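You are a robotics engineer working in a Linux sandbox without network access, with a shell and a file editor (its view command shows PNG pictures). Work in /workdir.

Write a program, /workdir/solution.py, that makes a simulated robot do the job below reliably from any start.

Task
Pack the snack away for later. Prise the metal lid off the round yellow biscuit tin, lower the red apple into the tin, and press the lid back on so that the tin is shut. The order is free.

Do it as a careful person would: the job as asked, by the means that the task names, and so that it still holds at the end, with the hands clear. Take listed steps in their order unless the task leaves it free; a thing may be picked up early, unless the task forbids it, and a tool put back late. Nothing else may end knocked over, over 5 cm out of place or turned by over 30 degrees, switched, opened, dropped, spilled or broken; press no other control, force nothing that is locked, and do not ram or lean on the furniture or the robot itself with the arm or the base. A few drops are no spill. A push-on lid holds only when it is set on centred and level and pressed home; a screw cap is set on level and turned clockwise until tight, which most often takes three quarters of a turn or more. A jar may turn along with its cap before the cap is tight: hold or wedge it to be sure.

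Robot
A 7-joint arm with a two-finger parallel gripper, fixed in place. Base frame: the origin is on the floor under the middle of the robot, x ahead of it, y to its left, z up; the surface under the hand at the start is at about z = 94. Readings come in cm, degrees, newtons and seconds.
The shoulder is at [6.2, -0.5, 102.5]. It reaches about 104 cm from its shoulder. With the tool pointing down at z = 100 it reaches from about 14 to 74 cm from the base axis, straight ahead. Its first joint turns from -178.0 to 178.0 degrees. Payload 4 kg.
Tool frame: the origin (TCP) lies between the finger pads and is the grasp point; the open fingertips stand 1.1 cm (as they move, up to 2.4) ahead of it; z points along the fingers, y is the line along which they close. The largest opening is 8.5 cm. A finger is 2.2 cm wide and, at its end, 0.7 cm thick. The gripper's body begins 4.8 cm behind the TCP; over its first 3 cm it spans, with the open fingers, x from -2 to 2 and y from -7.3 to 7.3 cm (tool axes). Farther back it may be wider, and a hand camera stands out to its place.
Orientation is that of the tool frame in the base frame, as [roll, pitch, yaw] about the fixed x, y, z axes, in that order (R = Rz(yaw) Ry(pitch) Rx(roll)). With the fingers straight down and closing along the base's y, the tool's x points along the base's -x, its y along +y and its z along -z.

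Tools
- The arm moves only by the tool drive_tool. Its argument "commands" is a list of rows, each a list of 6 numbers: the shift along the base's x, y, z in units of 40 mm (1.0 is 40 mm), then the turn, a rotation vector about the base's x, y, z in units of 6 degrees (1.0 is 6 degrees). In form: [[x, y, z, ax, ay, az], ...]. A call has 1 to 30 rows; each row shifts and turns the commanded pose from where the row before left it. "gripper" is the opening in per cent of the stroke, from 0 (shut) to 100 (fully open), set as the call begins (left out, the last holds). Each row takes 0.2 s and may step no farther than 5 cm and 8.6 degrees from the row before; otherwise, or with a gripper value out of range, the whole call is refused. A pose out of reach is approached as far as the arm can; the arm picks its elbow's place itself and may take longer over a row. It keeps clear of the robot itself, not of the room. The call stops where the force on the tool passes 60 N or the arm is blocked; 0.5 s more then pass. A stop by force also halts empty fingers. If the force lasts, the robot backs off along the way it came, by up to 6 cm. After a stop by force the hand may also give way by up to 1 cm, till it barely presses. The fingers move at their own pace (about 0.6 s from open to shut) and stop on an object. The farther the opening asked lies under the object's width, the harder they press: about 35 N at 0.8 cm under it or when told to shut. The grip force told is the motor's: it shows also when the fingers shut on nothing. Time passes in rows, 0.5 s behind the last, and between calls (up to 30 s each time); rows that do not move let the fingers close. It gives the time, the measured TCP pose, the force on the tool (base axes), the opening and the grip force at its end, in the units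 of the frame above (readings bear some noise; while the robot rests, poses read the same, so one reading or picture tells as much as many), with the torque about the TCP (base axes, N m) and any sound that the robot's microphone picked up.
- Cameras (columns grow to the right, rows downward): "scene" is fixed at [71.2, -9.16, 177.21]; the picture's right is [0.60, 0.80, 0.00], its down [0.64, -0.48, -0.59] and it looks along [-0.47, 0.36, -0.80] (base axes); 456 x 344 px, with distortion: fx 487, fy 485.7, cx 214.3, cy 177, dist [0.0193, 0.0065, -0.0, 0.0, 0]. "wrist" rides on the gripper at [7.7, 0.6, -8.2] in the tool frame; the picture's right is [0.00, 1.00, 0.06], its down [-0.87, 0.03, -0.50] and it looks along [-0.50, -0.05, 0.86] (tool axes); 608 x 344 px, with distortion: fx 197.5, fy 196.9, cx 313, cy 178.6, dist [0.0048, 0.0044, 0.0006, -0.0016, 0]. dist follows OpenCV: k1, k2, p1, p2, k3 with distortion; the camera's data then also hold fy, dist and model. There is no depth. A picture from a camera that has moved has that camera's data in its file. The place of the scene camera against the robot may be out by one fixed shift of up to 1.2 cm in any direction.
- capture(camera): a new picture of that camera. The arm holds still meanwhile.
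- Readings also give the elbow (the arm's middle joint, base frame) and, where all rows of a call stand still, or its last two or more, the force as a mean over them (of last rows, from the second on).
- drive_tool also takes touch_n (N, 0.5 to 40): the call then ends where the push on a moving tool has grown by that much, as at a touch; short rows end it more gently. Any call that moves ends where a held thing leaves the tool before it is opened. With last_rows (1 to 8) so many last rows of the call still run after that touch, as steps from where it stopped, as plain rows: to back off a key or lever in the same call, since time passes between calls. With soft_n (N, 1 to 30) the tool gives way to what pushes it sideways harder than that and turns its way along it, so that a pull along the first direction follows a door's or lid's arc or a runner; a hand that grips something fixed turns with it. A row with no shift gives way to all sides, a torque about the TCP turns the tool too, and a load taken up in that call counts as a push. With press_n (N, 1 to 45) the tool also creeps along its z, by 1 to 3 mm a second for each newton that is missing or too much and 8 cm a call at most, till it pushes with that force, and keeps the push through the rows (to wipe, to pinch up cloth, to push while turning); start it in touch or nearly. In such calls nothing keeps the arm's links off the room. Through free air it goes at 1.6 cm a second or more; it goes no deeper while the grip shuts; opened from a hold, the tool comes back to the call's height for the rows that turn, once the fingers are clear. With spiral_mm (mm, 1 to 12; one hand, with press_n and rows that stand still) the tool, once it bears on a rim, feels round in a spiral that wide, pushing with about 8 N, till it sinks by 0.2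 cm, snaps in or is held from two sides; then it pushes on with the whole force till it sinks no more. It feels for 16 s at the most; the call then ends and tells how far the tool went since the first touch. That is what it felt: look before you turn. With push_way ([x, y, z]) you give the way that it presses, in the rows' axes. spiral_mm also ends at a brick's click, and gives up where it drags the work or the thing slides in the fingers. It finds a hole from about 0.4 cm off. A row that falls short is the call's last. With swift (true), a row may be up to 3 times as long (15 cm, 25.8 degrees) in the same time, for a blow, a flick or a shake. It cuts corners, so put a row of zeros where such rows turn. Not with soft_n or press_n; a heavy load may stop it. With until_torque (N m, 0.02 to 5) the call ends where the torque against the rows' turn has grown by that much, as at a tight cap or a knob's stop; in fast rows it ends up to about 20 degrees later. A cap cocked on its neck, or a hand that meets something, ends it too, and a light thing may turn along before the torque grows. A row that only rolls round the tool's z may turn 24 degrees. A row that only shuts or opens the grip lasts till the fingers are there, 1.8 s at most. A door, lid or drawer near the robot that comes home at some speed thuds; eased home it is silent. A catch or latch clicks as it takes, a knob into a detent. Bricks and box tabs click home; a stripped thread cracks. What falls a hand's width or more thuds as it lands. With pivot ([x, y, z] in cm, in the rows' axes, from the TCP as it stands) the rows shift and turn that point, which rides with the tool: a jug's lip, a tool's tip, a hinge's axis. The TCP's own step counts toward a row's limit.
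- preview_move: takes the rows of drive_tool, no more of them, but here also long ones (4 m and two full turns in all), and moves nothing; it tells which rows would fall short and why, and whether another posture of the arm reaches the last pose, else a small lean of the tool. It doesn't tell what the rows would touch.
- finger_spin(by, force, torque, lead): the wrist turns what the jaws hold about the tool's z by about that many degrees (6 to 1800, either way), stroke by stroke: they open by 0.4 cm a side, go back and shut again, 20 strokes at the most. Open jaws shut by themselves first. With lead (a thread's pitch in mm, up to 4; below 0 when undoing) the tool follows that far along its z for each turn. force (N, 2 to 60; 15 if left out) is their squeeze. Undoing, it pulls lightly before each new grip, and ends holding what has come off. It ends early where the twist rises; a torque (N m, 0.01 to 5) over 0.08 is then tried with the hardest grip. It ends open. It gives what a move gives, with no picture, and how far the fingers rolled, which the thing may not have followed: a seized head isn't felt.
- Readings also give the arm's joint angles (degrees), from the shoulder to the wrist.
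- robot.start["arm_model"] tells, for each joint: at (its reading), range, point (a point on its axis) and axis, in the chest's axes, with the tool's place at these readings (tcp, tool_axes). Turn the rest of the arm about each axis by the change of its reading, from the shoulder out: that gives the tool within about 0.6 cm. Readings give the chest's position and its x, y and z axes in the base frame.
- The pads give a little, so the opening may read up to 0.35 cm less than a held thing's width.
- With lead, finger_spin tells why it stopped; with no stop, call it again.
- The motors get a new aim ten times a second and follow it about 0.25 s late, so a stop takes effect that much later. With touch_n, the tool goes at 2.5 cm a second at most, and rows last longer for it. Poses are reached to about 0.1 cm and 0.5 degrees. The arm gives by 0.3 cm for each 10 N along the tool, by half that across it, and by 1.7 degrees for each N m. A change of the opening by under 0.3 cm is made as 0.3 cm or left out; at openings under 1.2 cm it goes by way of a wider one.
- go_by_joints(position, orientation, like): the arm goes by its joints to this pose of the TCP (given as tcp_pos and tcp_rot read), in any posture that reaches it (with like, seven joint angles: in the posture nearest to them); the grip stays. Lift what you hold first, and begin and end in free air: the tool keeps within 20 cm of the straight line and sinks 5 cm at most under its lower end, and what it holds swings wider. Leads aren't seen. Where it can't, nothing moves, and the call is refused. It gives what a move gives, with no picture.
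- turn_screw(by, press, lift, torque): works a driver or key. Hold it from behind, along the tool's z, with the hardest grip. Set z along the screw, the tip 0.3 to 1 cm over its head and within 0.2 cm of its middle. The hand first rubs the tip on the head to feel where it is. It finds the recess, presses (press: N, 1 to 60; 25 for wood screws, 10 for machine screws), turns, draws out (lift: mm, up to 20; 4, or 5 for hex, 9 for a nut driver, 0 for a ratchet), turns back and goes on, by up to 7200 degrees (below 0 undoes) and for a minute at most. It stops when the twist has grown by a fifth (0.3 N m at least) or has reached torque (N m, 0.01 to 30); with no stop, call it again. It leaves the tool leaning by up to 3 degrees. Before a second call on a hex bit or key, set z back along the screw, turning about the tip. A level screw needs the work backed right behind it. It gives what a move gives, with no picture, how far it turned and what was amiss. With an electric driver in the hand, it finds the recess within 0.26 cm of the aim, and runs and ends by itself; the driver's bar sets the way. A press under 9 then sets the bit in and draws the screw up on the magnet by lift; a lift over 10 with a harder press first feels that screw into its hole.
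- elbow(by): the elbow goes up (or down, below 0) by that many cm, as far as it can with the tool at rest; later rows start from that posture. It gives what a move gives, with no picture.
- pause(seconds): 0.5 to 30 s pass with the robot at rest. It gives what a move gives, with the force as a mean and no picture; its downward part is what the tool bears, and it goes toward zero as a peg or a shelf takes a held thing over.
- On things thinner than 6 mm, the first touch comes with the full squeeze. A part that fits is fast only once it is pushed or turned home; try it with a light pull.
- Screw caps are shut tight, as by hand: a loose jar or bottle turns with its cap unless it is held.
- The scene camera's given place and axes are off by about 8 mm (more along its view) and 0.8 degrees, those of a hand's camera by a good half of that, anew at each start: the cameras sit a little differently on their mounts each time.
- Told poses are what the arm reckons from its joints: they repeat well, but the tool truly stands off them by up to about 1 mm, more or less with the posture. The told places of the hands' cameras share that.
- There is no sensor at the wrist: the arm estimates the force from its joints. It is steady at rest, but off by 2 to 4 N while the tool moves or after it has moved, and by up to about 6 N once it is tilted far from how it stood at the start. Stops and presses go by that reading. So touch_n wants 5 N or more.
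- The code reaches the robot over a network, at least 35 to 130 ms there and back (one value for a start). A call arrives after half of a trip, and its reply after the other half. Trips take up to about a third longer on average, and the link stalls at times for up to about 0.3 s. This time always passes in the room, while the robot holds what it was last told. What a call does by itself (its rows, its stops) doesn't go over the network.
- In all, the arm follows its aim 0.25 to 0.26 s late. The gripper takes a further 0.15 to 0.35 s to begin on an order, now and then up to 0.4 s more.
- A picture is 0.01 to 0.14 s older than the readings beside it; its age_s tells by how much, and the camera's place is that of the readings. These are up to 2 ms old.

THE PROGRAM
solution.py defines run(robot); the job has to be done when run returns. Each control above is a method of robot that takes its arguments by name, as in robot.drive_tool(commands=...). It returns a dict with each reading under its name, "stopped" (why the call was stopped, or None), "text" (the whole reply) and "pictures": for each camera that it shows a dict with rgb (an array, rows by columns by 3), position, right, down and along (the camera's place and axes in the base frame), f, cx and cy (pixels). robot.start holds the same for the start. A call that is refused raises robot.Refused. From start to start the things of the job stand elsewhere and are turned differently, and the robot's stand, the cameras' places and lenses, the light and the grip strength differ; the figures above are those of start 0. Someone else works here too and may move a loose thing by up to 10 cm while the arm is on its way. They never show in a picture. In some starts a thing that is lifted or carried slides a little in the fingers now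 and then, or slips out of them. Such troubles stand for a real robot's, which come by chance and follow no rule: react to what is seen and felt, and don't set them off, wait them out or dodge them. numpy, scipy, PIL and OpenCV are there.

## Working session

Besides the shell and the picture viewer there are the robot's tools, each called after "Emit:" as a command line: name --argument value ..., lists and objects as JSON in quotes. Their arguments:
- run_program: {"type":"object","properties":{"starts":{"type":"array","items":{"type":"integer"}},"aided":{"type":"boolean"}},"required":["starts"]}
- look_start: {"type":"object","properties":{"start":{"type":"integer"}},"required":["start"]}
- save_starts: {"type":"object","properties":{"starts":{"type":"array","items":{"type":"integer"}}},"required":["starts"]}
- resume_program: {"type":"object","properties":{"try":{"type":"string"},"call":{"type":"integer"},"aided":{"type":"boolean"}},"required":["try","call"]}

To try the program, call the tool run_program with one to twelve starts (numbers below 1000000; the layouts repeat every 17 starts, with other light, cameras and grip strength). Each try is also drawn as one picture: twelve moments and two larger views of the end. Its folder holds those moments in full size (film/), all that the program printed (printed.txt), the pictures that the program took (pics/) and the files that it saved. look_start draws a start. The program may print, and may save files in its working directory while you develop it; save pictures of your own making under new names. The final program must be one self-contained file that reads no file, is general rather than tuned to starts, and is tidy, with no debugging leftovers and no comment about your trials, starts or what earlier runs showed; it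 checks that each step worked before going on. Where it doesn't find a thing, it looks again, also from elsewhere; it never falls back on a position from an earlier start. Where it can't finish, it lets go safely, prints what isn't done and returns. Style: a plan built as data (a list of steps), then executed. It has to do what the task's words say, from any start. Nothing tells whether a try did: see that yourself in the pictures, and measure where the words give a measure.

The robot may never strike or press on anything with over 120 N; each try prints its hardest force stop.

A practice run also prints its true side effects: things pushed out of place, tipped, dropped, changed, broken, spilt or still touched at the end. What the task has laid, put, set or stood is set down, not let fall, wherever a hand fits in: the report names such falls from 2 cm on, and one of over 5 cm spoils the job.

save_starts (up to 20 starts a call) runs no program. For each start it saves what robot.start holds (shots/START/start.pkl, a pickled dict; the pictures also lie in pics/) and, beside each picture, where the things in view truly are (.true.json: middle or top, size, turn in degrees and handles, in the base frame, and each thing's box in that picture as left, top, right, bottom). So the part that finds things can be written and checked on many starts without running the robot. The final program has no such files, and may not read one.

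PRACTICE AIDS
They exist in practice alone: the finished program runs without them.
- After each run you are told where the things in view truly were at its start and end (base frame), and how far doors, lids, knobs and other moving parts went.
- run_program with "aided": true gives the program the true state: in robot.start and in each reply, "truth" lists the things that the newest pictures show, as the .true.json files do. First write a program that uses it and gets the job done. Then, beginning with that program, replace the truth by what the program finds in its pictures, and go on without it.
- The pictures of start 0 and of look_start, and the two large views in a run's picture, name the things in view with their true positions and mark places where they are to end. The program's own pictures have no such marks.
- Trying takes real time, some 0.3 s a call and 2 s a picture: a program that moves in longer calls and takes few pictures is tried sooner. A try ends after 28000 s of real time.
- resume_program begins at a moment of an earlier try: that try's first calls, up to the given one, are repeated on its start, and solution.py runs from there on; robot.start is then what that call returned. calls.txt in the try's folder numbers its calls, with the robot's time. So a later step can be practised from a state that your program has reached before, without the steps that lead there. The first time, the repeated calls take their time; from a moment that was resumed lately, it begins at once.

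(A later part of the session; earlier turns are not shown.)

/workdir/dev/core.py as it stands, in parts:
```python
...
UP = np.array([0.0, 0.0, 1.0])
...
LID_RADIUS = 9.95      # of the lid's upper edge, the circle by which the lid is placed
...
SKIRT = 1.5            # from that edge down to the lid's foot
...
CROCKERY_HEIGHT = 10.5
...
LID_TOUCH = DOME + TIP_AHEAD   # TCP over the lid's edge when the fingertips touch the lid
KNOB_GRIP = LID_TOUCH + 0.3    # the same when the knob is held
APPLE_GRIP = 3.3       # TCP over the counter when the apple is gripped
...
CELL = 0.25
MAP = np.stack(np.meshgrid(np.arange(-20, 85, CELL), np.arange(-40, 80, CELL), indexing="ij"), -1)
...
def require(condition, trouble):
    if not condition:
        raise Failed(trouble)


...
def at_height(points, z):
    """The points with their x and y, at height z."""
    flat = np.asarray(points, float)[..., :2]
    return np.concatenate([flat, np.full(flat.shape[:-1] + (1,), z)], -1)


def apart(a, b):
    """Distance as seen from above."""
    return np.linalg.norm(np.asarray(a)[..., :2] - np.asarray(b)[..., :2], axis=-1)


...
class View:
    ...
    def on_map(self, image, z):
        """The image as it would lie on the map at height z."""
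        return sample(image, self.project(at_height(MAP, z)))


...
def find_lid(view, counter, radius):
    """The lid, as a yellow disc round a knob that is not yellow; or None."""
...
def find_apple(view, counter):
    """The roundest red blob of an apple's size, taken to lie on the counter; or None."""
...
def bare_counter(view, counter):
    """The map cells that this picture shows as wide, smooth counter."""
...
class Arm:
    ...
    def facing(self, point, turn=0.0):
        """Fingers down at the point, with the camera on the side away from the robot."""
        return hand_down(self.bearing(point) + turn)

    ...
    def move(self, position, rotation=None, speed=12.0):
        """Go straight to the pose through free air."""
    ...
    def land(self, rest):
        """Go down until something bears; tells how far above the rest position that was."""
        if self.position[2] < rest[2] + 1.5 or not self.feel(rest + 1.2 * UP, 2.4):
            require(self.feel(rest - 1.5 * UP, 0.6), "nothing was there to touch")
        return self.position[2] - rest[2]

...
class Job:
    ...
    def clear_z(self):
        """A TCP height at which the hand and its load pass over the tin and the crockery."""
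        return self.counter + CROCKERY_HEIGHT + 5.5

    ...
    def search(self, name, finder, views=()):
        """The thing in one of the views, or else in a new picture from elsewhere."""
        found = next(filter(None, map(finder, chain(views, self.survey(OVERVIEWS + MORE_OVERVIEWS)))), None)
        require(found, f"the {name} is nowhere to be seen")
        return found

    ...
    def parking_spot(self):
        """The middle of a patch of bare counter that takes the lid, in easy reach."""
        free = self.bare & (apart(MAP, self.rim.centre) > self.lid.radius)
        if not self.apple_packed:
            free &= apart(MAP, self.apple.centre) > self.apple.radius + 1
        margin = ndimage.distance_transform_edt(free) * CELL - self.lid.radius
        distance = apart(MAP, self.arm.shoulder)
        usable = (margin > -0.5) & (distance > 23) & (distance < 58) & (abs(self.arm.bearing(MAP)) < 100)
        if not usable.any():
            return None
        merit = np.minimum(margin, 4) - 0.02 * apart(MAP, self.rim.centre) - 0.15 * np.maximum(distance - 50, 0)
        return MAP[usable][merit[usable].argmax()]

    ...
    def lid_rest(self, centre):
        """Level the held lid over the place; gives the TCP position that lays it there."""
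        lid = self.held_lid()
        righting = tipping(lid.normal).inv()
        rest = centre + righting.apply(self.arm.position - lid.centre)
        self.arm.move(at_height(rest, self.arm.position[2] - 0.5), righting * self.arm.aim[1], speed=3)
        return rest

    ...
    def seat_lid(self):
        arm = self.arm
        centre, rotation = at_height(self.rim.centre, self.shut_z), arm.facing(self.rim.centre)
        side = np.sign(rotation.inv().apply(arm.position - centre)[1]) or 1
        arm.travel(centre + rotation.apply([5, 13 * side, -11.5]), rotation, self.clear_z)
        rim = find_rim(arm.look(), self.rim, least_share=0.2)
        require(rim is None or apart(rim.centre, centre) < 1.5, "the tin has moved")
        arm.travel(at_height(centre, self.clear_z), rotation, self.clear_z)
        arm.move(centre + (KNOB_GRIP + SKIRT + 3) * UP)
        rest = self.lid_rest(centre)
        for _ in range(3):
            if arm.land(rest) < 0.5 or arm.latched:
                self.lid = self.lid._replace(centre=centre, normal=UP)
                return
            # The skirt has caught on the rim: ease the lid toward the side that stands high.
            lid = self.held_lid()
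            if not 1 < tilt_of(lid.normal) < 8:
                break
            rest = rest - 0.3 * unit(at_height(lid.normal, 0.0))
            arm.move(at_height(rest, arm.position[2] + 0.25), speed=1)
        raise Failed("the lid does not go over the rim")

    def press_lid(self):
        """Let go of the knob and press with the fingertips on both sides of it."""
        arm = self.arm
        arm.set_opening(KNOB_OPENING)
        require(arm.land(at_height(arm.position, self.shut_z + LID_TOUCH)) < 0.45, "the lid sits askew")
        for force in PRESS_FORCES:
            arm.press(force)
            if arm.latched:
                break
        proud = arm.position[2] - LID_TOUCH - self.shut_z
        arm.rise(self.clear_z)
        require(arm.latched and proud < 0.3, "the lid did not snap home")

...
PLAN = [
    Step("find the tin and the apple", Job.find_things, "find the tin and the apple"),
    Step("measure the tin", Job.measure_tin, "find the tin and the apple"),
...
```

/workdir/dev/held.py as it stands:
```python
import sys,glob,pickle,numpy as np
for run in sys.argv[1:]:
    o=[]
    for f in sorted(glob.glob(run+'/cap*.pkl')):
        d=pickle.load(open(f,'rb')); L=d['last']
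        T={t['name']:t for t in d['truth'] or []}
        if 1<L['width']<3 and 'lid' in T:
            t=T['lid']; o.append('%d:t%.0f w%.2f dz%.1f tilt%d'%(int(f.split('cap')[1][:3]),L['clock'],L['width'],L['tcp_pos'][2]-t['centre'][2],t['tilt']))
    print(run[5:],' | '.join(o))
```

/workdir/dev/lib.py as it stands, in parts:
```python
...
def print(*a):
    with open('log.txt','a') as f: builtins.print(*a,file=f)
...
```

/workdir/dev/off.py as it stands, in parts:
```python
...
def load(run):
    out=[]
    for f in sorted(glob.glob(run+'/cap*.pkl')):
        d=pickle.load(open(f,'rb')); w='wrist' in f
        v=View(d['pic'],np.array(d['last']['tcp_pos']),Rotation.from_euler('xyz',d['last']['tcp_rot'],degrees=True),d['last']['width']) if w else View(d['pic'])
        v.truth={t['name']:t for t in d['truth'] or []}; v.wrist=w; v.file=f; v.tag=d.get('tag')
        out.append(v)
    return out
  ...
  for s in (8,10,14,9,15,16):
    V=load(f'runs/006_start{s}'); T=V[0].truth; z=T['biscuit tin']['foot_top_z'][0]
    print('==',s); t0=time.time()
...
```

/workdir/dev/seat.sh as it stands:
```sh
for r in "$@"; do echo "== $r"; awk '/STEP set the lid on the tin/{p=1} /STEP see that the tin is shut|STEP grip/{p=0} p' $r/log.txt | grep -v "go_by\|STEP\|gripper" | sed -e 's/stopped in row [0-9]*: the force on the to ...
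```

View /workdir/dev/c.png

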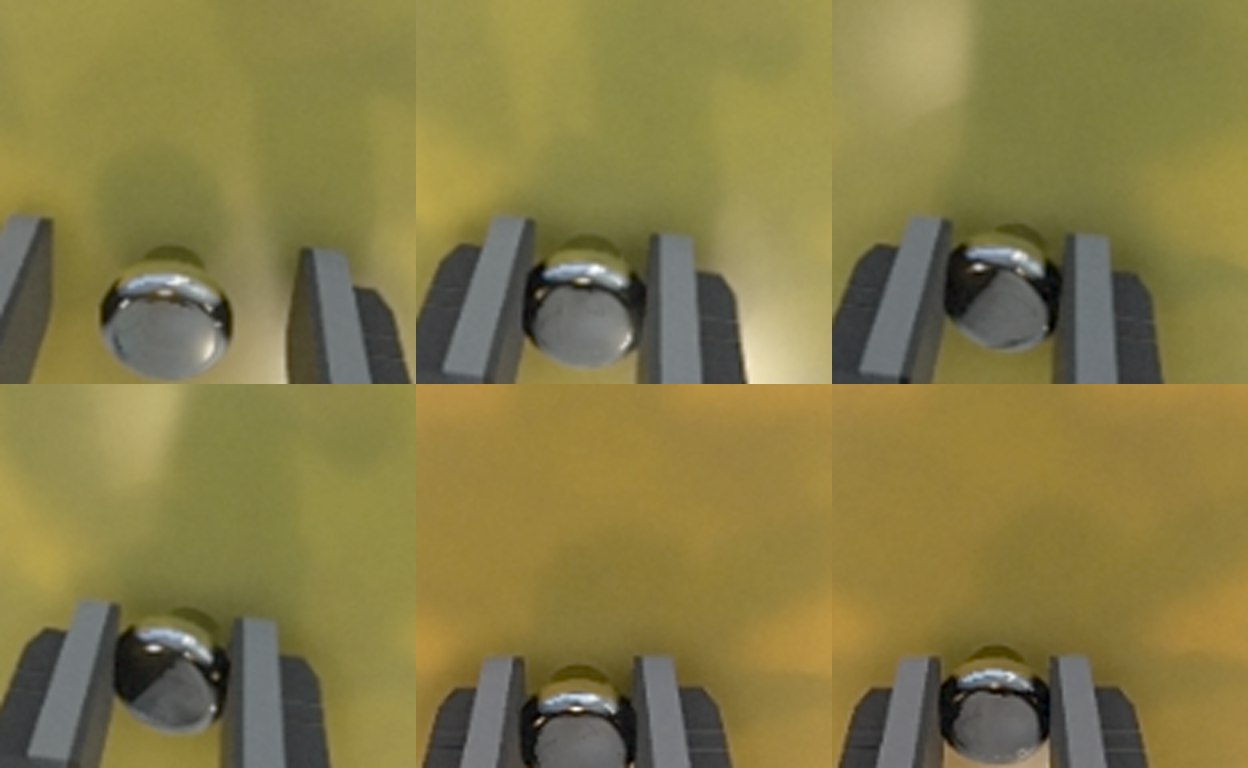

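```bash
cd /workdir && cat > dev/ed.py <<'E'
s=open('/workdir/dev/core.py').read()
def rep(a,b):
    global s
    assert s.count(a)==1,(s.count(a),a)
    s=s.replace(a,b)
def done():
    open('/workdir/dev/core.py','w').write(s)
    open('/workdir/solution.py','w').write(s+open('/workdir/dev/wrap.py').read())
    compile(s,'core','exec')
E
python3 - <<'E'
import sys; sys.path.insert(0,'/workdir/dev')
from ed import *
rep("KNOB_GRIP = LID_TOUCH + 0.3    # the same when the knob is held","KNOB_GRIP = LID_TOUCH + 0.15   # the same when the knob is held")
rep("return self.counter + CROCKERY_HEIGHT + 5.5",'return self.counter + CROCKERY_HEIGHT + (8.0 if self.arm.held == "lid" else 5.5)')
rep("- 0.02 * apart(MAP, self.rim.centre)","- 0.06 * apart(MAP, self.rim.centre)")
rep('''        arm.move(centre + (KNOB_GRIP + SKIRT + 3) * UP)
        rest = self.lid_rest(centre)
''','''        arm.move(self.lid_rest(centre) + (SKIRT + 2) * UP, speed=4)
        rest = self.lid_rest(centre)
''')
rep('''        require(arm.land(at_height(arm.position, self.shut_z + LID_TOUCH)) < 0.45, "the lid sits askew")
''','''        touch = self.lid.centre + LID_TOUCH * UP
        arm.move(touch + 1.4 * UP, arm.facing(touch), speed=3)
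        require(arm.land(touch) < 0.45, "the lid sits askew")
''')
done()
E
```

```text
(no output)
```

Emit:
run_program --starts '[1001,1007,1008,1009,1010,1011,1012,1013,1014,1015,1016,1017]' --aided true

```text
start 1001: the program ran to its end; ended at 182 s after 115 calls; force stops 0; side effects: none; picture: runs/013_start1001/film.png
truly, at the start (base frame, cm): biscuit tin middle [51.0, 16.7, 98.1], turned -25.0 degrees; apple middle [11.6, 26.3, 97.2], turned -150.0 degrees; lid middle [51.0, 16.7, 102.7], turned -25.0 degrees; teaspoon middle [35.8, 40.6, 94.6], turned 14.0 degrees; sugar bowl lid middle [32.9, 56.2, 101.5], turned -86.0 degrees; sugar bowl middle [32.9, 56.2, 97.1], turned -86.0 degrees
truly, at the end (base frame, cm): biscuit tin middle [51.2, 16.8, 98.1], turned -25.0 degrees; lid middle [51.2, 16.8, 102.7], turned -25.0 degrees; teaspoon middle [35.8, 40.6, 94.6], turned 14.0 degrees; near cable flap middle [74.1, 40.4, 93.6], turned to -0.0 degrees (shut 0.0, open 100.0)
truly, parts that move: near cable flap turns from 0 (shut) to 100 (open) degrees: -0 at the start, -0 to -0 on the way, -0 at the end; far cable flap turns from 0 (shut) to 100 (open) degrees: -0 at the start, -0 to -0 on the way, -0 at the end
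The apple is in the tin and the lid is pressed home.

start 1007: the program ran to its end; ended at 278 s after 173 calls; force stops 0; side effects: none; picture: runs/013_start1007/film.png
truly, at the start (base frame, cm): biscuit tin middle [48.3, 18.9, 99.1], turned -40.0 degrees; apple middle [39.6, 42.7, 98.2], turned 6.0 degrees; lid middle [48.3, 18.9, 103.7], turned -40.0 degrees
truly, at the end (base frame, cm): biscuit tin middle [48.4, 18.8, 99.1], turned -40.0 degrees; lid middle [48.4, 18.8, 103.7], turned -40.0 degrees; teaspoon middle [29.3, 47.2, 95.6], turned 26.0 degrees; near cable flap middle [71.9, 44.4, 94.6], turned to -0.0 degrees (shut 0.0, open 100.0)
truly, parts that move: near cable flap turns from 0 (shut) to 100 (open) degrees: -0 at the start, -0 to -0 on the way, -0 at the end; far cable flap turns from 0 (shut) to 100 (open) degrees: -0 at the start, -0 to -0 on the way, -0 at the end
Could not set the lid on the tin: the lid slipped out of the fingers.
The apple is in the tin and the lid is pressed home.

start 1008: the program ran to its end; ended at 245 s after 160 calls; force stops 0; side effects: none; picture: runs/013_start1008/film.png
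truly, at the start (base frame, cm): biscuit tin middle [49.6, 15.4, 99.0], turned -52.0 degrees; apple middle [26.6, 38.8, 98.0], turned 114.0 degrees; sugar bowl lid middle [28.9, 55.9, 102.3], turned -4.0 degrees; sugar bowl middle [28.9, 55.9, 98.0], turned -4.0 degrees; teaspoon middle [36.2, 47.1, 95.5], turned 12.0 degrees; milk jug middle [23.1, 67.2, 99.7], turned 97.0 degrees; lid middle [49.6, 15.4, 103.5], turned -52.0 degrees
truly, at the end (base frame, cm): biscuit tin middle [49.7, 15.3, 99.0], turned -52.0 degrees; lid middle [49.7, 15.3, 103.5], turned -52.0 degrees; teaspoon middle [36.2, 47.1, 95.5], turned 12.0 degrees; near cable flap middle [74.5, 37.9, 94.5], turned to -0.0 degrees (shut 0.0, open 100.0)
truly, parts that move: near cable flap turns from 0 (shut) to 100 (open) degrees: -0 at the start, -0 to -0 on the way, -0 at the end; far cable flap turns from 0 (shut) to 100 (open) degrees: -0 at the start, -0 to -0 on the way, -0 at the end
Could not set the lid on the tin: the lid slipped out of the fingers.
The apple is in the tin and the lid is pressed home.

start 1009: the program ran to its end; ended at 89 s after 54 calls; force stops 0; side effects: none; picture: runs/013_start1009/film.png
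truly, at the start (base frame, cm): biscuit tin middle [56.4, 13.2, 98.9], turned -36.0 degrees; apple middle [17.2, 24.1, 97.9], turned -163.0 degrees; milk jug middle [26.4, 55.8, 99.6], turned 179.0 degrees; teaspoon middle [39.1, 42.5, 95.3], turned 3.0 degrees; sugar bowl lid middle [46.6, 51.4, 102.2], turned -67.0 degrees; sugar bowl middle [46.6, 51.4, 97.9], turned -67.0 degrees
truly, at the end (base frame, cm): biscuit tin middle [56.4, 13.2, 98.9], turned -36.0 degrees; apple middle [17.2, 24.1, 97.9], turned -163.0 degrees; lid middle [35.0, 27.8, 96.3], turned -7.0 degrees; teaspoon middle [39.1, 42.5, 95.3], turned 3.0 degrees; sugar bowl lid middle [46.6, 51.4, 102.2], turned -67.0 degrees; sugar bowl middle [46.6, 51.4, 97.9], turned -67.0 degrees; milk jug middle [26.4, 55.8, 99.6], turned 179.0 degrees; blue mug middle [49.5, 65.8, 99.4], turned 89.0 degrees
truly, parts that move: near cable flap turns from 0 (shut) to 100 (open) degrees: -0 at the start, -0 to -0 on the way, -0 at the end; far cable flap turns from 0 (shut) to 100 (open) degrees: -0 at the start, -0 to -0 on the way, -0 at the end
Could not pick up the apple: the place is out of reach.
Could not pick up the apple: the place is out of reach.
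Could not pick up the apple: the place is out of reach.
Could not pick up the apple: the place is out of reach.
Could not pick up the apple: the place is out of reach.
Not done: pick up the apple; lower the apple into the tin; see that the apple is in the tin; pick up the lid; set the lid on the tin; press the lid home; see that the tin is shut.

start 1010: the program ran to its end; ended at 181 s after 116 calls; force stops 0; side effects: none; picture: runs/013_start1010/film.png
truly, at the start (base frame, cm): biscuit tin middle [49.8, 9.3, 99.0], turned -29.0 degrees; apple middle [30.1, 31.6, 98.1], turned -164.0 degrees; lid middle [49.8, 9.3, 103.6], turned -29.0 degrees; teaspoon middle [39.4, 37.6, 95.5], turned -28.0 degrees; sugar bowl lid middle [33.6, 49.9, 102.4], turned -40.0 degrees; sugar bowl middle [33.6, 49.9, 98.0], turned -40.0 degrees; milk jug middle [20.8, 58.5, 99.8], turned 159.0 degrees
truly, at the end (base frame, cm): biscuit tin middle [49.8, 9.2, 99.0], turned -29.0 degrees; lid middle [49.8, 9.2, 103.7], turned -29.0 degrees; teaspoon middle [39.4, 37.6, 95.5], turned -28.0 degrees; near cable flap middle [77.5, 30.1, 94.5], turned to -0.0 degrees (shut 0.0, open 100.0)
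truly, parts that move: near cable flap turns from 0 (shut) to 100 (open) degrees: -0 at the start, -0 to -0 on the way, -0 at the end; far cable flap turns from 0 (shut) to 100 (open) degrees: -0 at the start, -0 to -0 on the way, -0 at the end
The apple is in the tin and the lid is pressed home.

start 1011: the program ran to its end; ended at 195 s after 116 calls; force stops 0; side effects: none; picture: runs/013_start1011/film.png
truly, at the start (base frame, cm): biscuit tin middle [48.5, 10.8, 99.1], turned -44.0 degrees; apple middle [30.2, 4.6, 98.2], turned -80.0 degrees; lid middle [48.5, 10.8, 103.7], turned -44.0 degrees
truly, at the end (base frame, cm): biscuit tin middle [48.5, 10.7, 99.1], turned -44.0 degrees; lid middle [48.5, 10.7, 103.7], turned -45.0 degrees; near cable flap middle [75.3, 30.2, 94.6], turned to -0.0 degrees (shut 0.0, open 100.0)
truly, parts that move: near cable flap turns from 0 (shut) to 100 (open) degrees: -0 at the start, -0 to -0 on the way, -0 at the end; far cable flap turns from 0 (shut) to 100 (open) degrees: -0 at the start, -0 to -0 on the way, -0 at the end
The apple is in the tin and the lid is pressed home.

start 1012: the program ran to its end; ended at 180 s after 115 calls; force stops 0; side effects: none; picture: runs/013_start1012/film.png
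truly, at the start (base frame, cm): biscuit tin middle [52.3, 8.6, 98.3], turned -38.0 degrees; apple middle [25.1, 34.2, 97.4], turned -129.0 degrees; lid middle [52.3, 8.6, 102.9], turned -38.0 degrees
truly, at the end (base frame, cm): biscuit tin middle [52.4, 8.7, 98.3], turned -38.0 degrees; lid middle [52.4, 8.7, 102.9], turned -38.0 degrees; teaspoon middle [48.0, 40.8, 94.8], turned -12.0 degrees; near cable flap middle [79.5, 29.4, 93.8], turned to -0.0 degrees (shut 0.0, open 100.0)
truly, parts that move: near cable flap turns from 0 (shut) to 100 (open) degrees: -0 at the start, -0 to -0 on the way, -0 at the end; far cable flap turns from 0 (shut) to 100 (open) degrees: -0 at the start, -0 to -0 on the way, -0 at the end
The apple is in the tin and the lid is pressed home.

start 1013: the program ran to its end; ended at 176 s after 116 calls; force stops 0; side effects: none; picture: runs/013_start1013/film.png
truly, at the start (base frame, cm): biscuit tin middle [49.2, 15.0, 97.7], turned -51.0 degrees; apple middle [28.0, 20.5, 96.7], turned 11.0 degrees; lid middle [49.2, 15.0, 102.2], turned -51.0 degrees
truly, at the end (base frame, cm): biscuit tin middle [49.3, 14.9, 97.7], turned -51.0 degrees; lid middle [49.3, 14.9, 102.2], turned -50.0 degrees; teaspoon middle [40.7, 43.3, 94.2], turned 48.0 degrees; near cable flap middle [74.7, 38.1, 93.2], turned to -0.0 degrees (shut 0.0, open 100.0)
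truly, parts that move: near cable flap turns from 0 (shut) to 100 (open) degrees: -0 at the start, -0 to -0 on the way, -0 at the end
The apple is in the tin and the lid is pressed home.

start 1014: the program ran to its end; ended at 183 s after 116 calls; force stops 0; side effects: none; picture: runs/013_start1014/film.png
truly, at the start (base frame, cm): biscuit tin middle [43.3, 20.3, 97.9], turned -51.0 degrees; apple middle [39.3, 47.6, 97.0], turned 56.0 degrees; sugar bowl lid middle [22.1, 56.9, 101.3], turned -47.0 degrees; teaspoon middle [29.0, 44.8, 94.4], turned 79.0 degrees; lid middle [43.3, 20.3, 102.5], turned -51.0 degrees; sugar bowl middle [22.1, 56.9, 96.9], turned -47.0 degrees; milk jug middle [10.4, 70.4, 98.7], turned 151.0 degrees
truly, at the end (base frame, cm): biscuit tin middle [43.4, 20.2, 97.9], turned -51.0 degrees; lid middle [43.4, 20.2, 102.5], turned -52.0 degrees; teaspoon middle [29.0, 44.8, 94.4], turned 79.0 degrees; near cable flap middle [66.6, 44.0, 93.4], turned to -0.0 degrees (shut 0.0, open 100.0)
truly, parts that move: near cable flap turns from 0 (shut) to 100 (open) degrees: -0 at the start, -0 to -0 on the way, -0 at the end; far cable flap turns from 0 (shut) to 100 (open) degrees: -0 at the start, -0 to -0 on the way, -0 at the end
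The apple is in the tin and the lid is pressed home.

start 1015: the program ran to its end; ended at 180 s after 115 calls; force stops 0; side effects: none; picture: runs/013_start1015/film.png
truly, at the start (base frame, cm): biscuit tin middle [48.8, 10.3, 98.8], turned -37.0 degrees; apple middle [32.6, 31.1, 97.8], turned -42.0 degrees; lid middle [48.8, 10.3, 103.3], turned -37.0 degrees
truly, at the end (base frame, cm): biscuit tin middle [48.9, 10.3, 98.8], turned -37.0 degrees; lid middle [48.9, 10.3, 103.3], turned -37.0 degrees; near cable flap middle [77.2, 30.2, 94.3], turned to -0.0 degrees (shut 0.0, open 100.0); teaspoon middle [44.6, 45.1, 95.3], turned 55.0 degrees
truly, parts that move: near cable flap turns from 0 (shut) to 100 (open) degrees: -0 at the start, -0 to -0 on the way, -0 at the end; far cable flap turns from 0 (shut) to 100 (open) degrees: -0 at the start, -0 to -0 on the way, -0 at the end
The apple is in the tin and the lid is pressed home.

start 1016: the program ran to its end; ended at 186 s after 116 calls; force stops 0; side effects: none; picture: runs/013_start1016/film.png
truly, at the start (base frame, cm): biscuit tin middle [46.8, 22.9, 97.3], turned -56.0 degrees; apple middle [15.8, 34.6, 96.4], turned 66.0 degrees; lid middle [46.8, 22.9, 101.9], turned -56.0 degrees; teaspoon middle [27.4, 49.2, 93.8], turned 45.0 degrees; sugar bowl lid middle [30.4, 64.4, 100.7], turned -45.0 degrees; sugar bowl middle [30.4, 64.4, 96.3], turned -45.0 degrees
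truly, at the end (base frame, cm): biscuit tin middle [46.9, 22.8, 97.3], turned -56.0 degrees; lid middle [46.9, 22.8, 101.9], turned -56.0 degrees; teaspoon middle [27.4, 49.2, 93.8], turned 45.0 degrees; near cable flap middle [69.7, 47.7, 92.8], turned to -0.0 degrees (shut 0.0, open 100.0)
truly, parts that move: near cable flap turns from 0 (shut) to 100 (open) degrees: -0 at the start, -0 to -0 on the way, -0 at the end; far cable flap turns from 0 (shut) to 100 (open) degrees: -0 at the start, -0 to -0 on the way, -0 at the end
The apple is in the tin and the lid is pressed home.

start 1017: the program ran to its end; ended at 180 s after 116 calls; force stops 0; side effects: none; picture: runs/013_start1017/film.png
truly, at the start (base frame, cm): biscuit tin middle [52.2, 10.5, 99.0], turned -46.0 degrees; apple middle [25.1, 23.9, 98.1], turned -167.0 degrees; lid middle [52.2, 10.5, 103.6], turned -46.0 degrees; teaspoon middle [46.2, 37.9, 95.5], turned 53.0 degrees; sugar bowl lid middle [46.4, 55.7, 102.4], turned -42.0 degrees; sugar bowl middle [46.4, 55.7, 98.0], turned -42.0 degrees
truly, at the end (base frame, cm): biscuit tin middle [52.4, 10.6, 99.0], turned -47.0 degrees; lid middle [52.4, 10.6, 103.6], turned -47.0 degrees; teaspoon middle [46.2, 37.9, 95.5], turned 53.0 degrees; near cable flap middle [79.4, 27.8, 94.5], turned to -0.0 degrees (shut 0.0, open 100.0)
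truly, parts that move: near cable flap turns from 0 (shut) to 100 (open) degrees: -0 at the start, -0 to -0 on the way, -0 at the end; far cable flap turns from 0 (shut) to 100 (open) degrees: -0 at the start, -0 to -0 on the way, -0 at the end
The apple is in the tin and the lid is pressed home.
```

```bash
cd /workdir; python3 dev/held.py runs/013_*; for s in 1007 1008; do echo == $s; grep -B9 -A9 FAILED runs/013_start$s/log.txt | sed -e 's/stopped in row [0-9]*: the force on the tool changed by as much a\?/T/; s/radius=.*//; s/j3 [-0-9.]*//; s/(.apple[^)]*), //' | cut -c1-170; done; grep -B6 -m1 FAILED runs/013_start1009/log.txt | cut -c1-150;  grep find_apple runs/013_start1009/log.txt
```

```text
013_start1001 12:t69 w2.01 dz2.5 tilt0 | 13:t72 w2.01 dz2.9 tilt4 | 20:t152 w2.01 dz2.6 tilt0 | 21:t155 w2.01 dz2.5 tilt0 | 22:t159 w2.01 dz2.5 tilt0
013_start1007 12:t73 w2.09 dz2.6 tilt0 | 13:t77 w2.09 dz2.5 tilt0 | 26:t197 w2.09 dz2.6 tilt0 | 27:t200 w2.09 dz2.5 tilt0 | 31:t246 w2.09 dz2.8 tilt3 | 32:t249 w2.09 dz2.8 tilt3 | 33:t253 w2.09 dz2.8 tilt0
013_start1008 12:t66 w2.12 dz2.5 tilt0 | 13:t70 w2.12 dz2.5 tilt0 | 22:t170 w2.12 dz2.6 tilt0 | 23:t172 w2.12 dz2.5 tilt0 | 27:t215 w2.12 dz2.6 tilt0 | 28:t218 w2.12 dz2.5 tilt0 | 29:t222 w2.12 dz2.5 tilt0
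013_start1009 12:t68 w2.03 dz2.6 tilt0 | 13:t71 w2.03 dz2.6 tilt0
013_start1010 12:t69 w2.08 dz2.6 tilt0 | 13:t72 w2.08 dz3.0 tilt4 | 20:t151 w2.12 dz2.6 tilt0 | 21:t154 w2.12 dz2.9 tilt1 | 22:t157 w2.12 dz3.0 tilt4
013_start1011 12:t70 w2.11 dz2.5 tilt0 | 13:t74 w2.11 dz2.6 tilt0 | 20:t164 w2.07 dz3.0 tilt3 | 21:t167 w2.07 dz3.0 tilt3 | 22:t170 w2.07 dz2.9 tilt1
013_start1012 12:t68 w2.04 dz2.5 tilt0 | 13:t72 w2.04 dz2.6 tilt0 | 20:t150 w2.04 dz2.6 tilt1 | 21:t153 w2.04 dz2.6 tilt1 | 22:t156 w2.04 dz2.5 tilt1
013_start1013 12:t68 w2.11 dz2.6 tilt0 | 13:t71 w2.05 dz2.7 tilt5 | 20:t146 w2.11 dz2.5 tilt0 | 21:t149 w2.11 dz2.5 tilt0 | 22:t152 w2.11 dz2.5 tilt0
013_start1014 12:t68 w2.08 dz2.6 tilt0 | 13:t71 w2.08 dz2.6 tilt0 | 20:t151 w2.08 dz2.6 tilt1 | 21:t154 w2.08 dz2.5 tilt0 | 22:t158 w2.08 dz2.6 tilt0
013_start1015 12:t68 w2.05 dz2.5 tilt0 | 13:t71 w2.05 dz2.7 tilt1 | 20:t150 w2.05 dz2.8 tilt7 | 21:t153 w2.05 dz2.7 tilt6 | 22:t156 w2.05 dz2.8 tilt1
013_start1016 12:t69 w2.03 dz2.6 tilt0 | 13:t72 w2.03 dz2.5 tilt0 | 20:t154 w2.03 dz2.6 tilt0 | 21:t157 w2.03 dz2.6 tilt0 | 22:t161 w2.03 dz2.5 tilt0
013_start1017 12:t68 w2.08 dz2.6 tilt0 | 13:t72 w2.08 dz2.6 tilt1 | 20:t150 w2.08 dz2.5 tilt0 | 21:t153 w2.08 dz2.6 tilt0 | 22:t157 w2.08 dz2.6 tilt0
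== 1007
  drive  161.4 [26.38, 29.56, 101.57] [179.8, 0.0, 55.4] F [0.5, -0.4, 0.4] w 3.96 0.0    
  drive {'touch_n': 6} 162.8 [26.41, 29.59, 100.15] [179.8, 0.0, 55.3] F [-0.1, -0.5, 0.4] w 3.96 0.0    
  drive {'touch_n': 6} 166.3 [26.4, 29.55, 98.97] [179.9, 0.0, 55.3] F [0.3, 0.3, 0.4] w 3.96 0.1  T  
  drive {'touch_n': 6} 167.8 [26.4, 29.54, 98.97] [179.9, 0.0, 55.4] F [-0.1, 0.2, -0.1] w 3.96 0.0  T  
   -> land -0.02023511090172292
  drive  168.6 [26.41, 29.54, 99.06] [179.8, 0.0, 55.4] F [1.3, -0.3, -0.8] w 3.96 0.1    
  drive {'gripper': 0.0} 170.1 [26.39, 29.57, 99.15] [-179.8, -0.1, 55.4] F [0.0, -1.2, 1.5] w 2.09 29.0    
STEP set the lid on the tin
  drive  171.4 [26.42, 29.62, 105.06] [-179.9, -0.2, 55.4] F [0.6, 0.9, -1.0] w 0.0 22.9  stopped in row 4: the held thing left the tool; the commande  
FAILED the lid slipped out of the fingers
  drive  173.6 [26.39, 29.59, 110.9] [-179.9, -0.2, 55.4] F [-0.2, -0.3, -1.0] w 0.0 23.0    
STEP grip the lid by its knob
  go_by  174.6 [26.39, 29.59, 112.41] [-179.9, -0.2, 55.4] F [0.3, -0.9, -1.3] w 0.0 23.5    
  CAP 24 wrist [('biscuit tin', [48.2, 18.9, 99.1], 0), ('lid', [26.4, 29.8, 96.6], 0)]
   -> find_lid Ring(centre=([26.44, 29.78, 96.44]), normal=([0., 0., 1.]), 
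  drive {'gripper': 47.05882352941177} 177.5 [26.39, 29.59, 112.39] [-179.9, -0.1, 55.4] F [0.3, -0.8, -1.3] w 4.0 0.0    
  drive  179.2 [26.45, 29.73, 102.64] [-179.9, 0.0, 55.4] F [0.3, 0.3, -0.3] w 4.0 0.0    
  CAP 25 wrist [('biscuit tin', [48.2, 18.9, 99.1], 0), ('lid', [26.4, 29.8, 96.6], 0)]
  drive  181.5 [26.31, 29.77, 101.65] [-179.8, -0.1, 55.4] F [0.2, 0.7, 0.0] w 4.0 0.0    
== 1008
  drive  134.9 [58.54, -7.95, 101.46] [-179.9, 0.0, -8.7] F [-2.0, 1.1, -0.7] w 4.04 0.1    
  drive {'touch_n': 6} 136.3 [58.57, -7.93, 99.99] [-179.9, 0.0, -8.7] F [-0.9, -0.3, -1.2] w 4.04 0.0    
  drive {'touch_n': 6} 139.8 [58.51, -8.0, 98.77] [-179.9, 0.0, -8.7] F [-1.8, -2.5, 1.6] w 4.04 0.2  T  
  drive {'touch_n': 6} 141.4 [58.5, -8.0, 98.77] [-179.9, 0.0, -8.7] F [-0.7, -1.4, 0.6] w 4.04 0.2  T  
   -> land -0.04131868635077751
  drive  142.2 [58.57, -7.9, 98.9] [-179.9, 0.0, -8.7] F [-1.5, -2.5, -1.2] w 4.04 0.2    
  drive {'gripper': 0.0} 143.7 [58.56, -7.94, 98.96] [-179.9, 0.0, -8.7] F [-1.3, -2.9, 0.5] w 2.12 41.9    
STEP set the lid on the tin
  drive  145.1 [58.52, -7.96, 105.63] [-179.9, 0.0, -8.8] F [-2.0, -0.3, -2.8] w 0.0 29.1  stopped in row 5: the held thing left the tool; the commande  
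FAILED the lid slipped out of the fingers
  drive  147.1 [58.49, -7.94, 110.78] [-179.9, 0.0, -8.8] F [-1.0, 0.9, -1.3] w 0.0 28.8    
STEP grip the lid by its knob
  go_by  148.0 [58.53, -7.98, 112.16] [-179.9, 0.0, -8.8] F [-1.4, 1.1, 0.6] w 0.0 29.2    
  CAP 20 wrist [('biscuit tin', [49.6, 15.4, 99.0], 0), ('lid', [58.6, -8.0, 96.4], 0)]
   -> find_lid Ring(centre=([58.46, -7.94, 96.31]), normal=([0., 0., 1.]), 
  drive {'gripper': 47.05882352941177} 150.9 [58.52, -7.97, 112.16] [-179.9, 0.0, -8.8] F [-1.4, 1.2, 0.5] w 4.0 0.0    
  drive  152.5 [58.47, -7.9, 102.56] [-179.9, 0.0, -8.7] F [-0.8, -0.2, 0.2] w 4.0 0.1    
  CAP 21 wrist [('biscuit tin', [49.6, 15.4, 99.0], 0), ('lid', [58.6, -8.0, 96.4], 0)]
  drive  154.6 [58.39, -7.86, 101.43] [-179.9, 0.0, -8.7] F [-0.9, 0.8, -0.4] w 4.0 0.0    
  drive {'touch_n': 6} 83.2 [35.02, 27.75, 98.86] [-180.0, 0.0, 43.6] F [-0.6, 0.4, -0.2] w 2.03 43.5 j3 -2.4 stopped in row 5: the force on the tool 
   -> land -0.03611350832029814
  drive {'gripper': 47.05882352941177} 84.8 [35.02, 27.75, 98.86] [-180.0, 0.0, 43.6] F [-0.3, 0.8, -0.5] w 4.01 0.0 j3 -2.4   
  drive  86.9 [34.98, 27.79, 110.74] [-180.0, -0.1, 43.6] F [-0.3, 0.9, -1.1] w 4.01 0.1 j3 -2.9   
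STEP pick up the apple
  drive {'gripper': 100.0} 88.7 [34.98, 27.79, 110.65] [-180.0, 0.0, 44.1] F [0.0, 0.5, -1.4] w 8.51 0.1 j3 -3.0   
FAILED the place is out of reach
   -> find_apple Ball(centre=([42.38, 74.63, 97.6 ]), radius=(4.234516044742464))
```

```bash
cd /workdir && cat > dev/ov.py <<'E'
import sys; sys.path.insert(0,'dev')
from off import *
ims=[]
for run in sys.argv[1:]:
    V=load(run); O=[v for v in V if v.tag.startswith('find the tin')]
    T={}
    for v in O: T.update(v.truth)
    z=T['biscuit tin']['foot_top_z'][0]; o=[]
    for v in O:
        a=find_apple(v,94); l=find_lid(v,94,LID_RADIUS)
        o.append('A%s L%s'%('-' if a is None else '%.1f/r%.1f'%(apart(a.centre,T['apple']['centre']),a.radius),'-' if l is None else '%.1f/%.1f'%(apart(l.centre,T['lid']['centre']),l.centre[2]-z-8.6)))
    import re
    log=open(run+'/log.txt').read()
    side=re.findall(r"STEP set the lid on the tin.*?CAP \d+ wrist \[\('biscuit tin', \[([-\d.]+), ([-\d.]+).*?\n   -> find_rim (?:None|Ring\(centre=\(\[ *([-\d.]+) *, *([-\d.]+))",log,re.S)
    print(run[5:],o,[round(float(np.hypot(float(s[0])-float(s[2]),float(s[1])-float(s[3]))),2) if s[2] else None for s in side])
    bare=np.any([bare_counter(v,z) for v in O],0)
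    top=np.nanmedian([np.stack([v.on_map(np.where(v.hidden,np.nan,v.rgb[...,c]),z) for c in (2,1,0)],-1) for v in O],0)
    im=np.nan_to_num(top); im[bare]=im[bare]*0.7+[0,70,0]; im=np.ascontiguousarray(np.clip(im,0,255).astype('u1'))
    sp=re.search(r'parking_spot \[ *([-\d.]+) +([-\d.]+)',log)
    px=lambda p:(int((p[1]-MAP[0,0,1])/CELL),int((p[0]-MAP[0,0,0])/CELL))
    cv2.circle(im,px([float(sp[1]),float(sp[2])]),40,(255,0,255),2); cv2.circle(im,px([6,0]),6,(255,255,0),-1)
    im=cv2.resize(im[::-1,::-1],None,fx=.62,fy=.62,interpolation=cv2.INTER_AREA); cv2.putText(im,run[-4:],(2,12),0,.45,(0,255,255)); ims.append(im)
while len(ims)%4: ims.append(ims[0]*0)
cv2.imwrite('dev/c.png',np.vstack([np.hstack(ims[i:i+4]) for i in range(0,len(ims),4)]))
E
python3 -W ignore dev/ov.py runs/013_*
```

```text
013_start1001 ['A- L0.3/-0.5', 'A0.6/r3.5 L0.2/-0.8', 'A- L0.3/-0.4'] [0.09]
013_start1007 ['A1.1/r3.9 L0.4/0.6', 'A0.3/r3.7 L0.6/0.7', 'A2.1/r4.0 L0.2/1.1'] [0.12, 0.19]
013_start1008 ['A0.4/r3.7 L0.4/0.3', 'A0.5/r3.6 L0.1/1.1', 'A- L0.5/0.3'] [0.17, 0.11]
013_start1009 ['A56.5/r4.2 L0.6/-0.2', 'A0.7/r3.5 L0.3/-0.5', 'A- L0.7/-0.3'] []
013_start1010 ['A0.4/r3.6 L0.3/-0.6', 'A0.4/r3.6 L0.3/-1.0', 'A- L0.4/-0.5'] [0.1]
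013_start1011 ['A1.1/r3.6 L1.0/-0.3', 'A68.6/r3.6 L-', 'A0.9/r3.7 L0.8/-0.4'] [0.25]
013_start1012 ['A0.8/r3.6 L0.6/0.6', 'A0.6/r3.5 L0.5/0.5', 'A- L0.5/0.5'] [0.25]
013_start1013 ['A0.5/r3.5 L0.6/-0.4', 'A0.2/r3.6 L-', 'A- L0.6/-0.3'] [0.18]
013_start1014 ['A1.0/r3.7 L0.4/-0.4', 'A0.6/r3.5 L-', 'A1.0/r3.8 L-'] [0.13]
013_start1015 ['A0.1/r3.5 L0.2/-0.7', 'A0.2/r3.5 L-', 'A- L0.3/-0.9'] [0.15]
013_start1016 ['A0.9/r3.6 L0.3/-0.1', 'A0.7/r3.4 L-', 'A- L-'] [0.14]
013_start1017 ['A1.0/r3.5 L1.1/0.0', 'A0.8/r3.5 L1.0/-0.3', 'A- L1.2/-0.2'] [0.18]
```

View /workdir/dev/c.png

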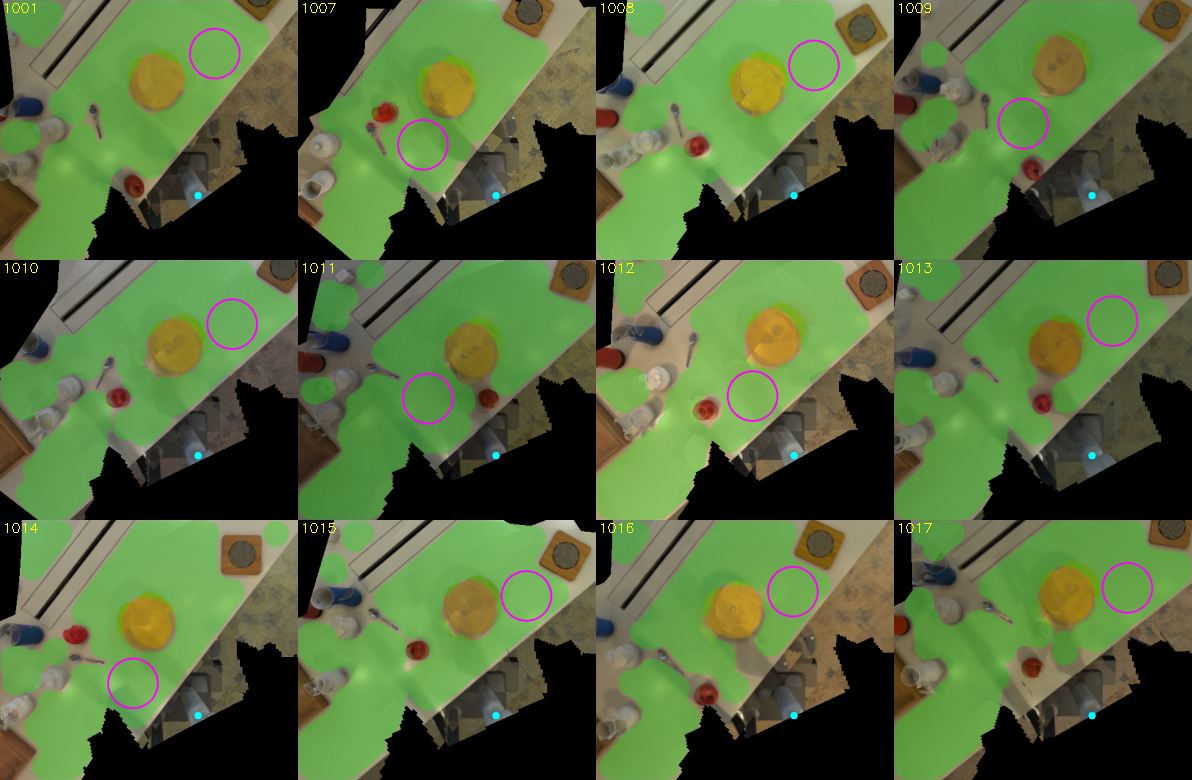

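```bash
cd /workdir && cat > dev/show.py <<'E'
import sys,pickle,glob,cv2,numpy as np
cols=int(sys.argv[1]); sc=float(sys.argv[2]); ims=[]
for a in sys.argv[3:]:
    run,ns=a.split(':')
    for n in ns.split(','):
        d=pickle.load(open(glob.glob(f'runs/{run}/cap{int(n):03d}*.pkl')[0],'rb'))
        im=cv2.resize(np.ascontiguousarray(np.asarray(d['pic']['rgb'])[:,:,::-1]).astype('u1'),(int(608*sc),int(344*sc)),interpolation=cv2.INTER_AREA)
        cv2.putText(im,run[-4:]+':'+n,(3,12),0,.45,(0,255,0)); ims.append(im)
while len(ims)%cols: ims.append(ims[0]*0)
cv2.imwrite('dev/c.png',np.vstack([np.hstack(ims[i:i+cols]) for i in range(0,len(ims),cols)]))
E
python3 dev/show.py 3 0.72 013_start1009:1,2,3 013_start1016:1,2,3 013_start1011:2 013_start1014:2,3
```

```text
(no output)
```

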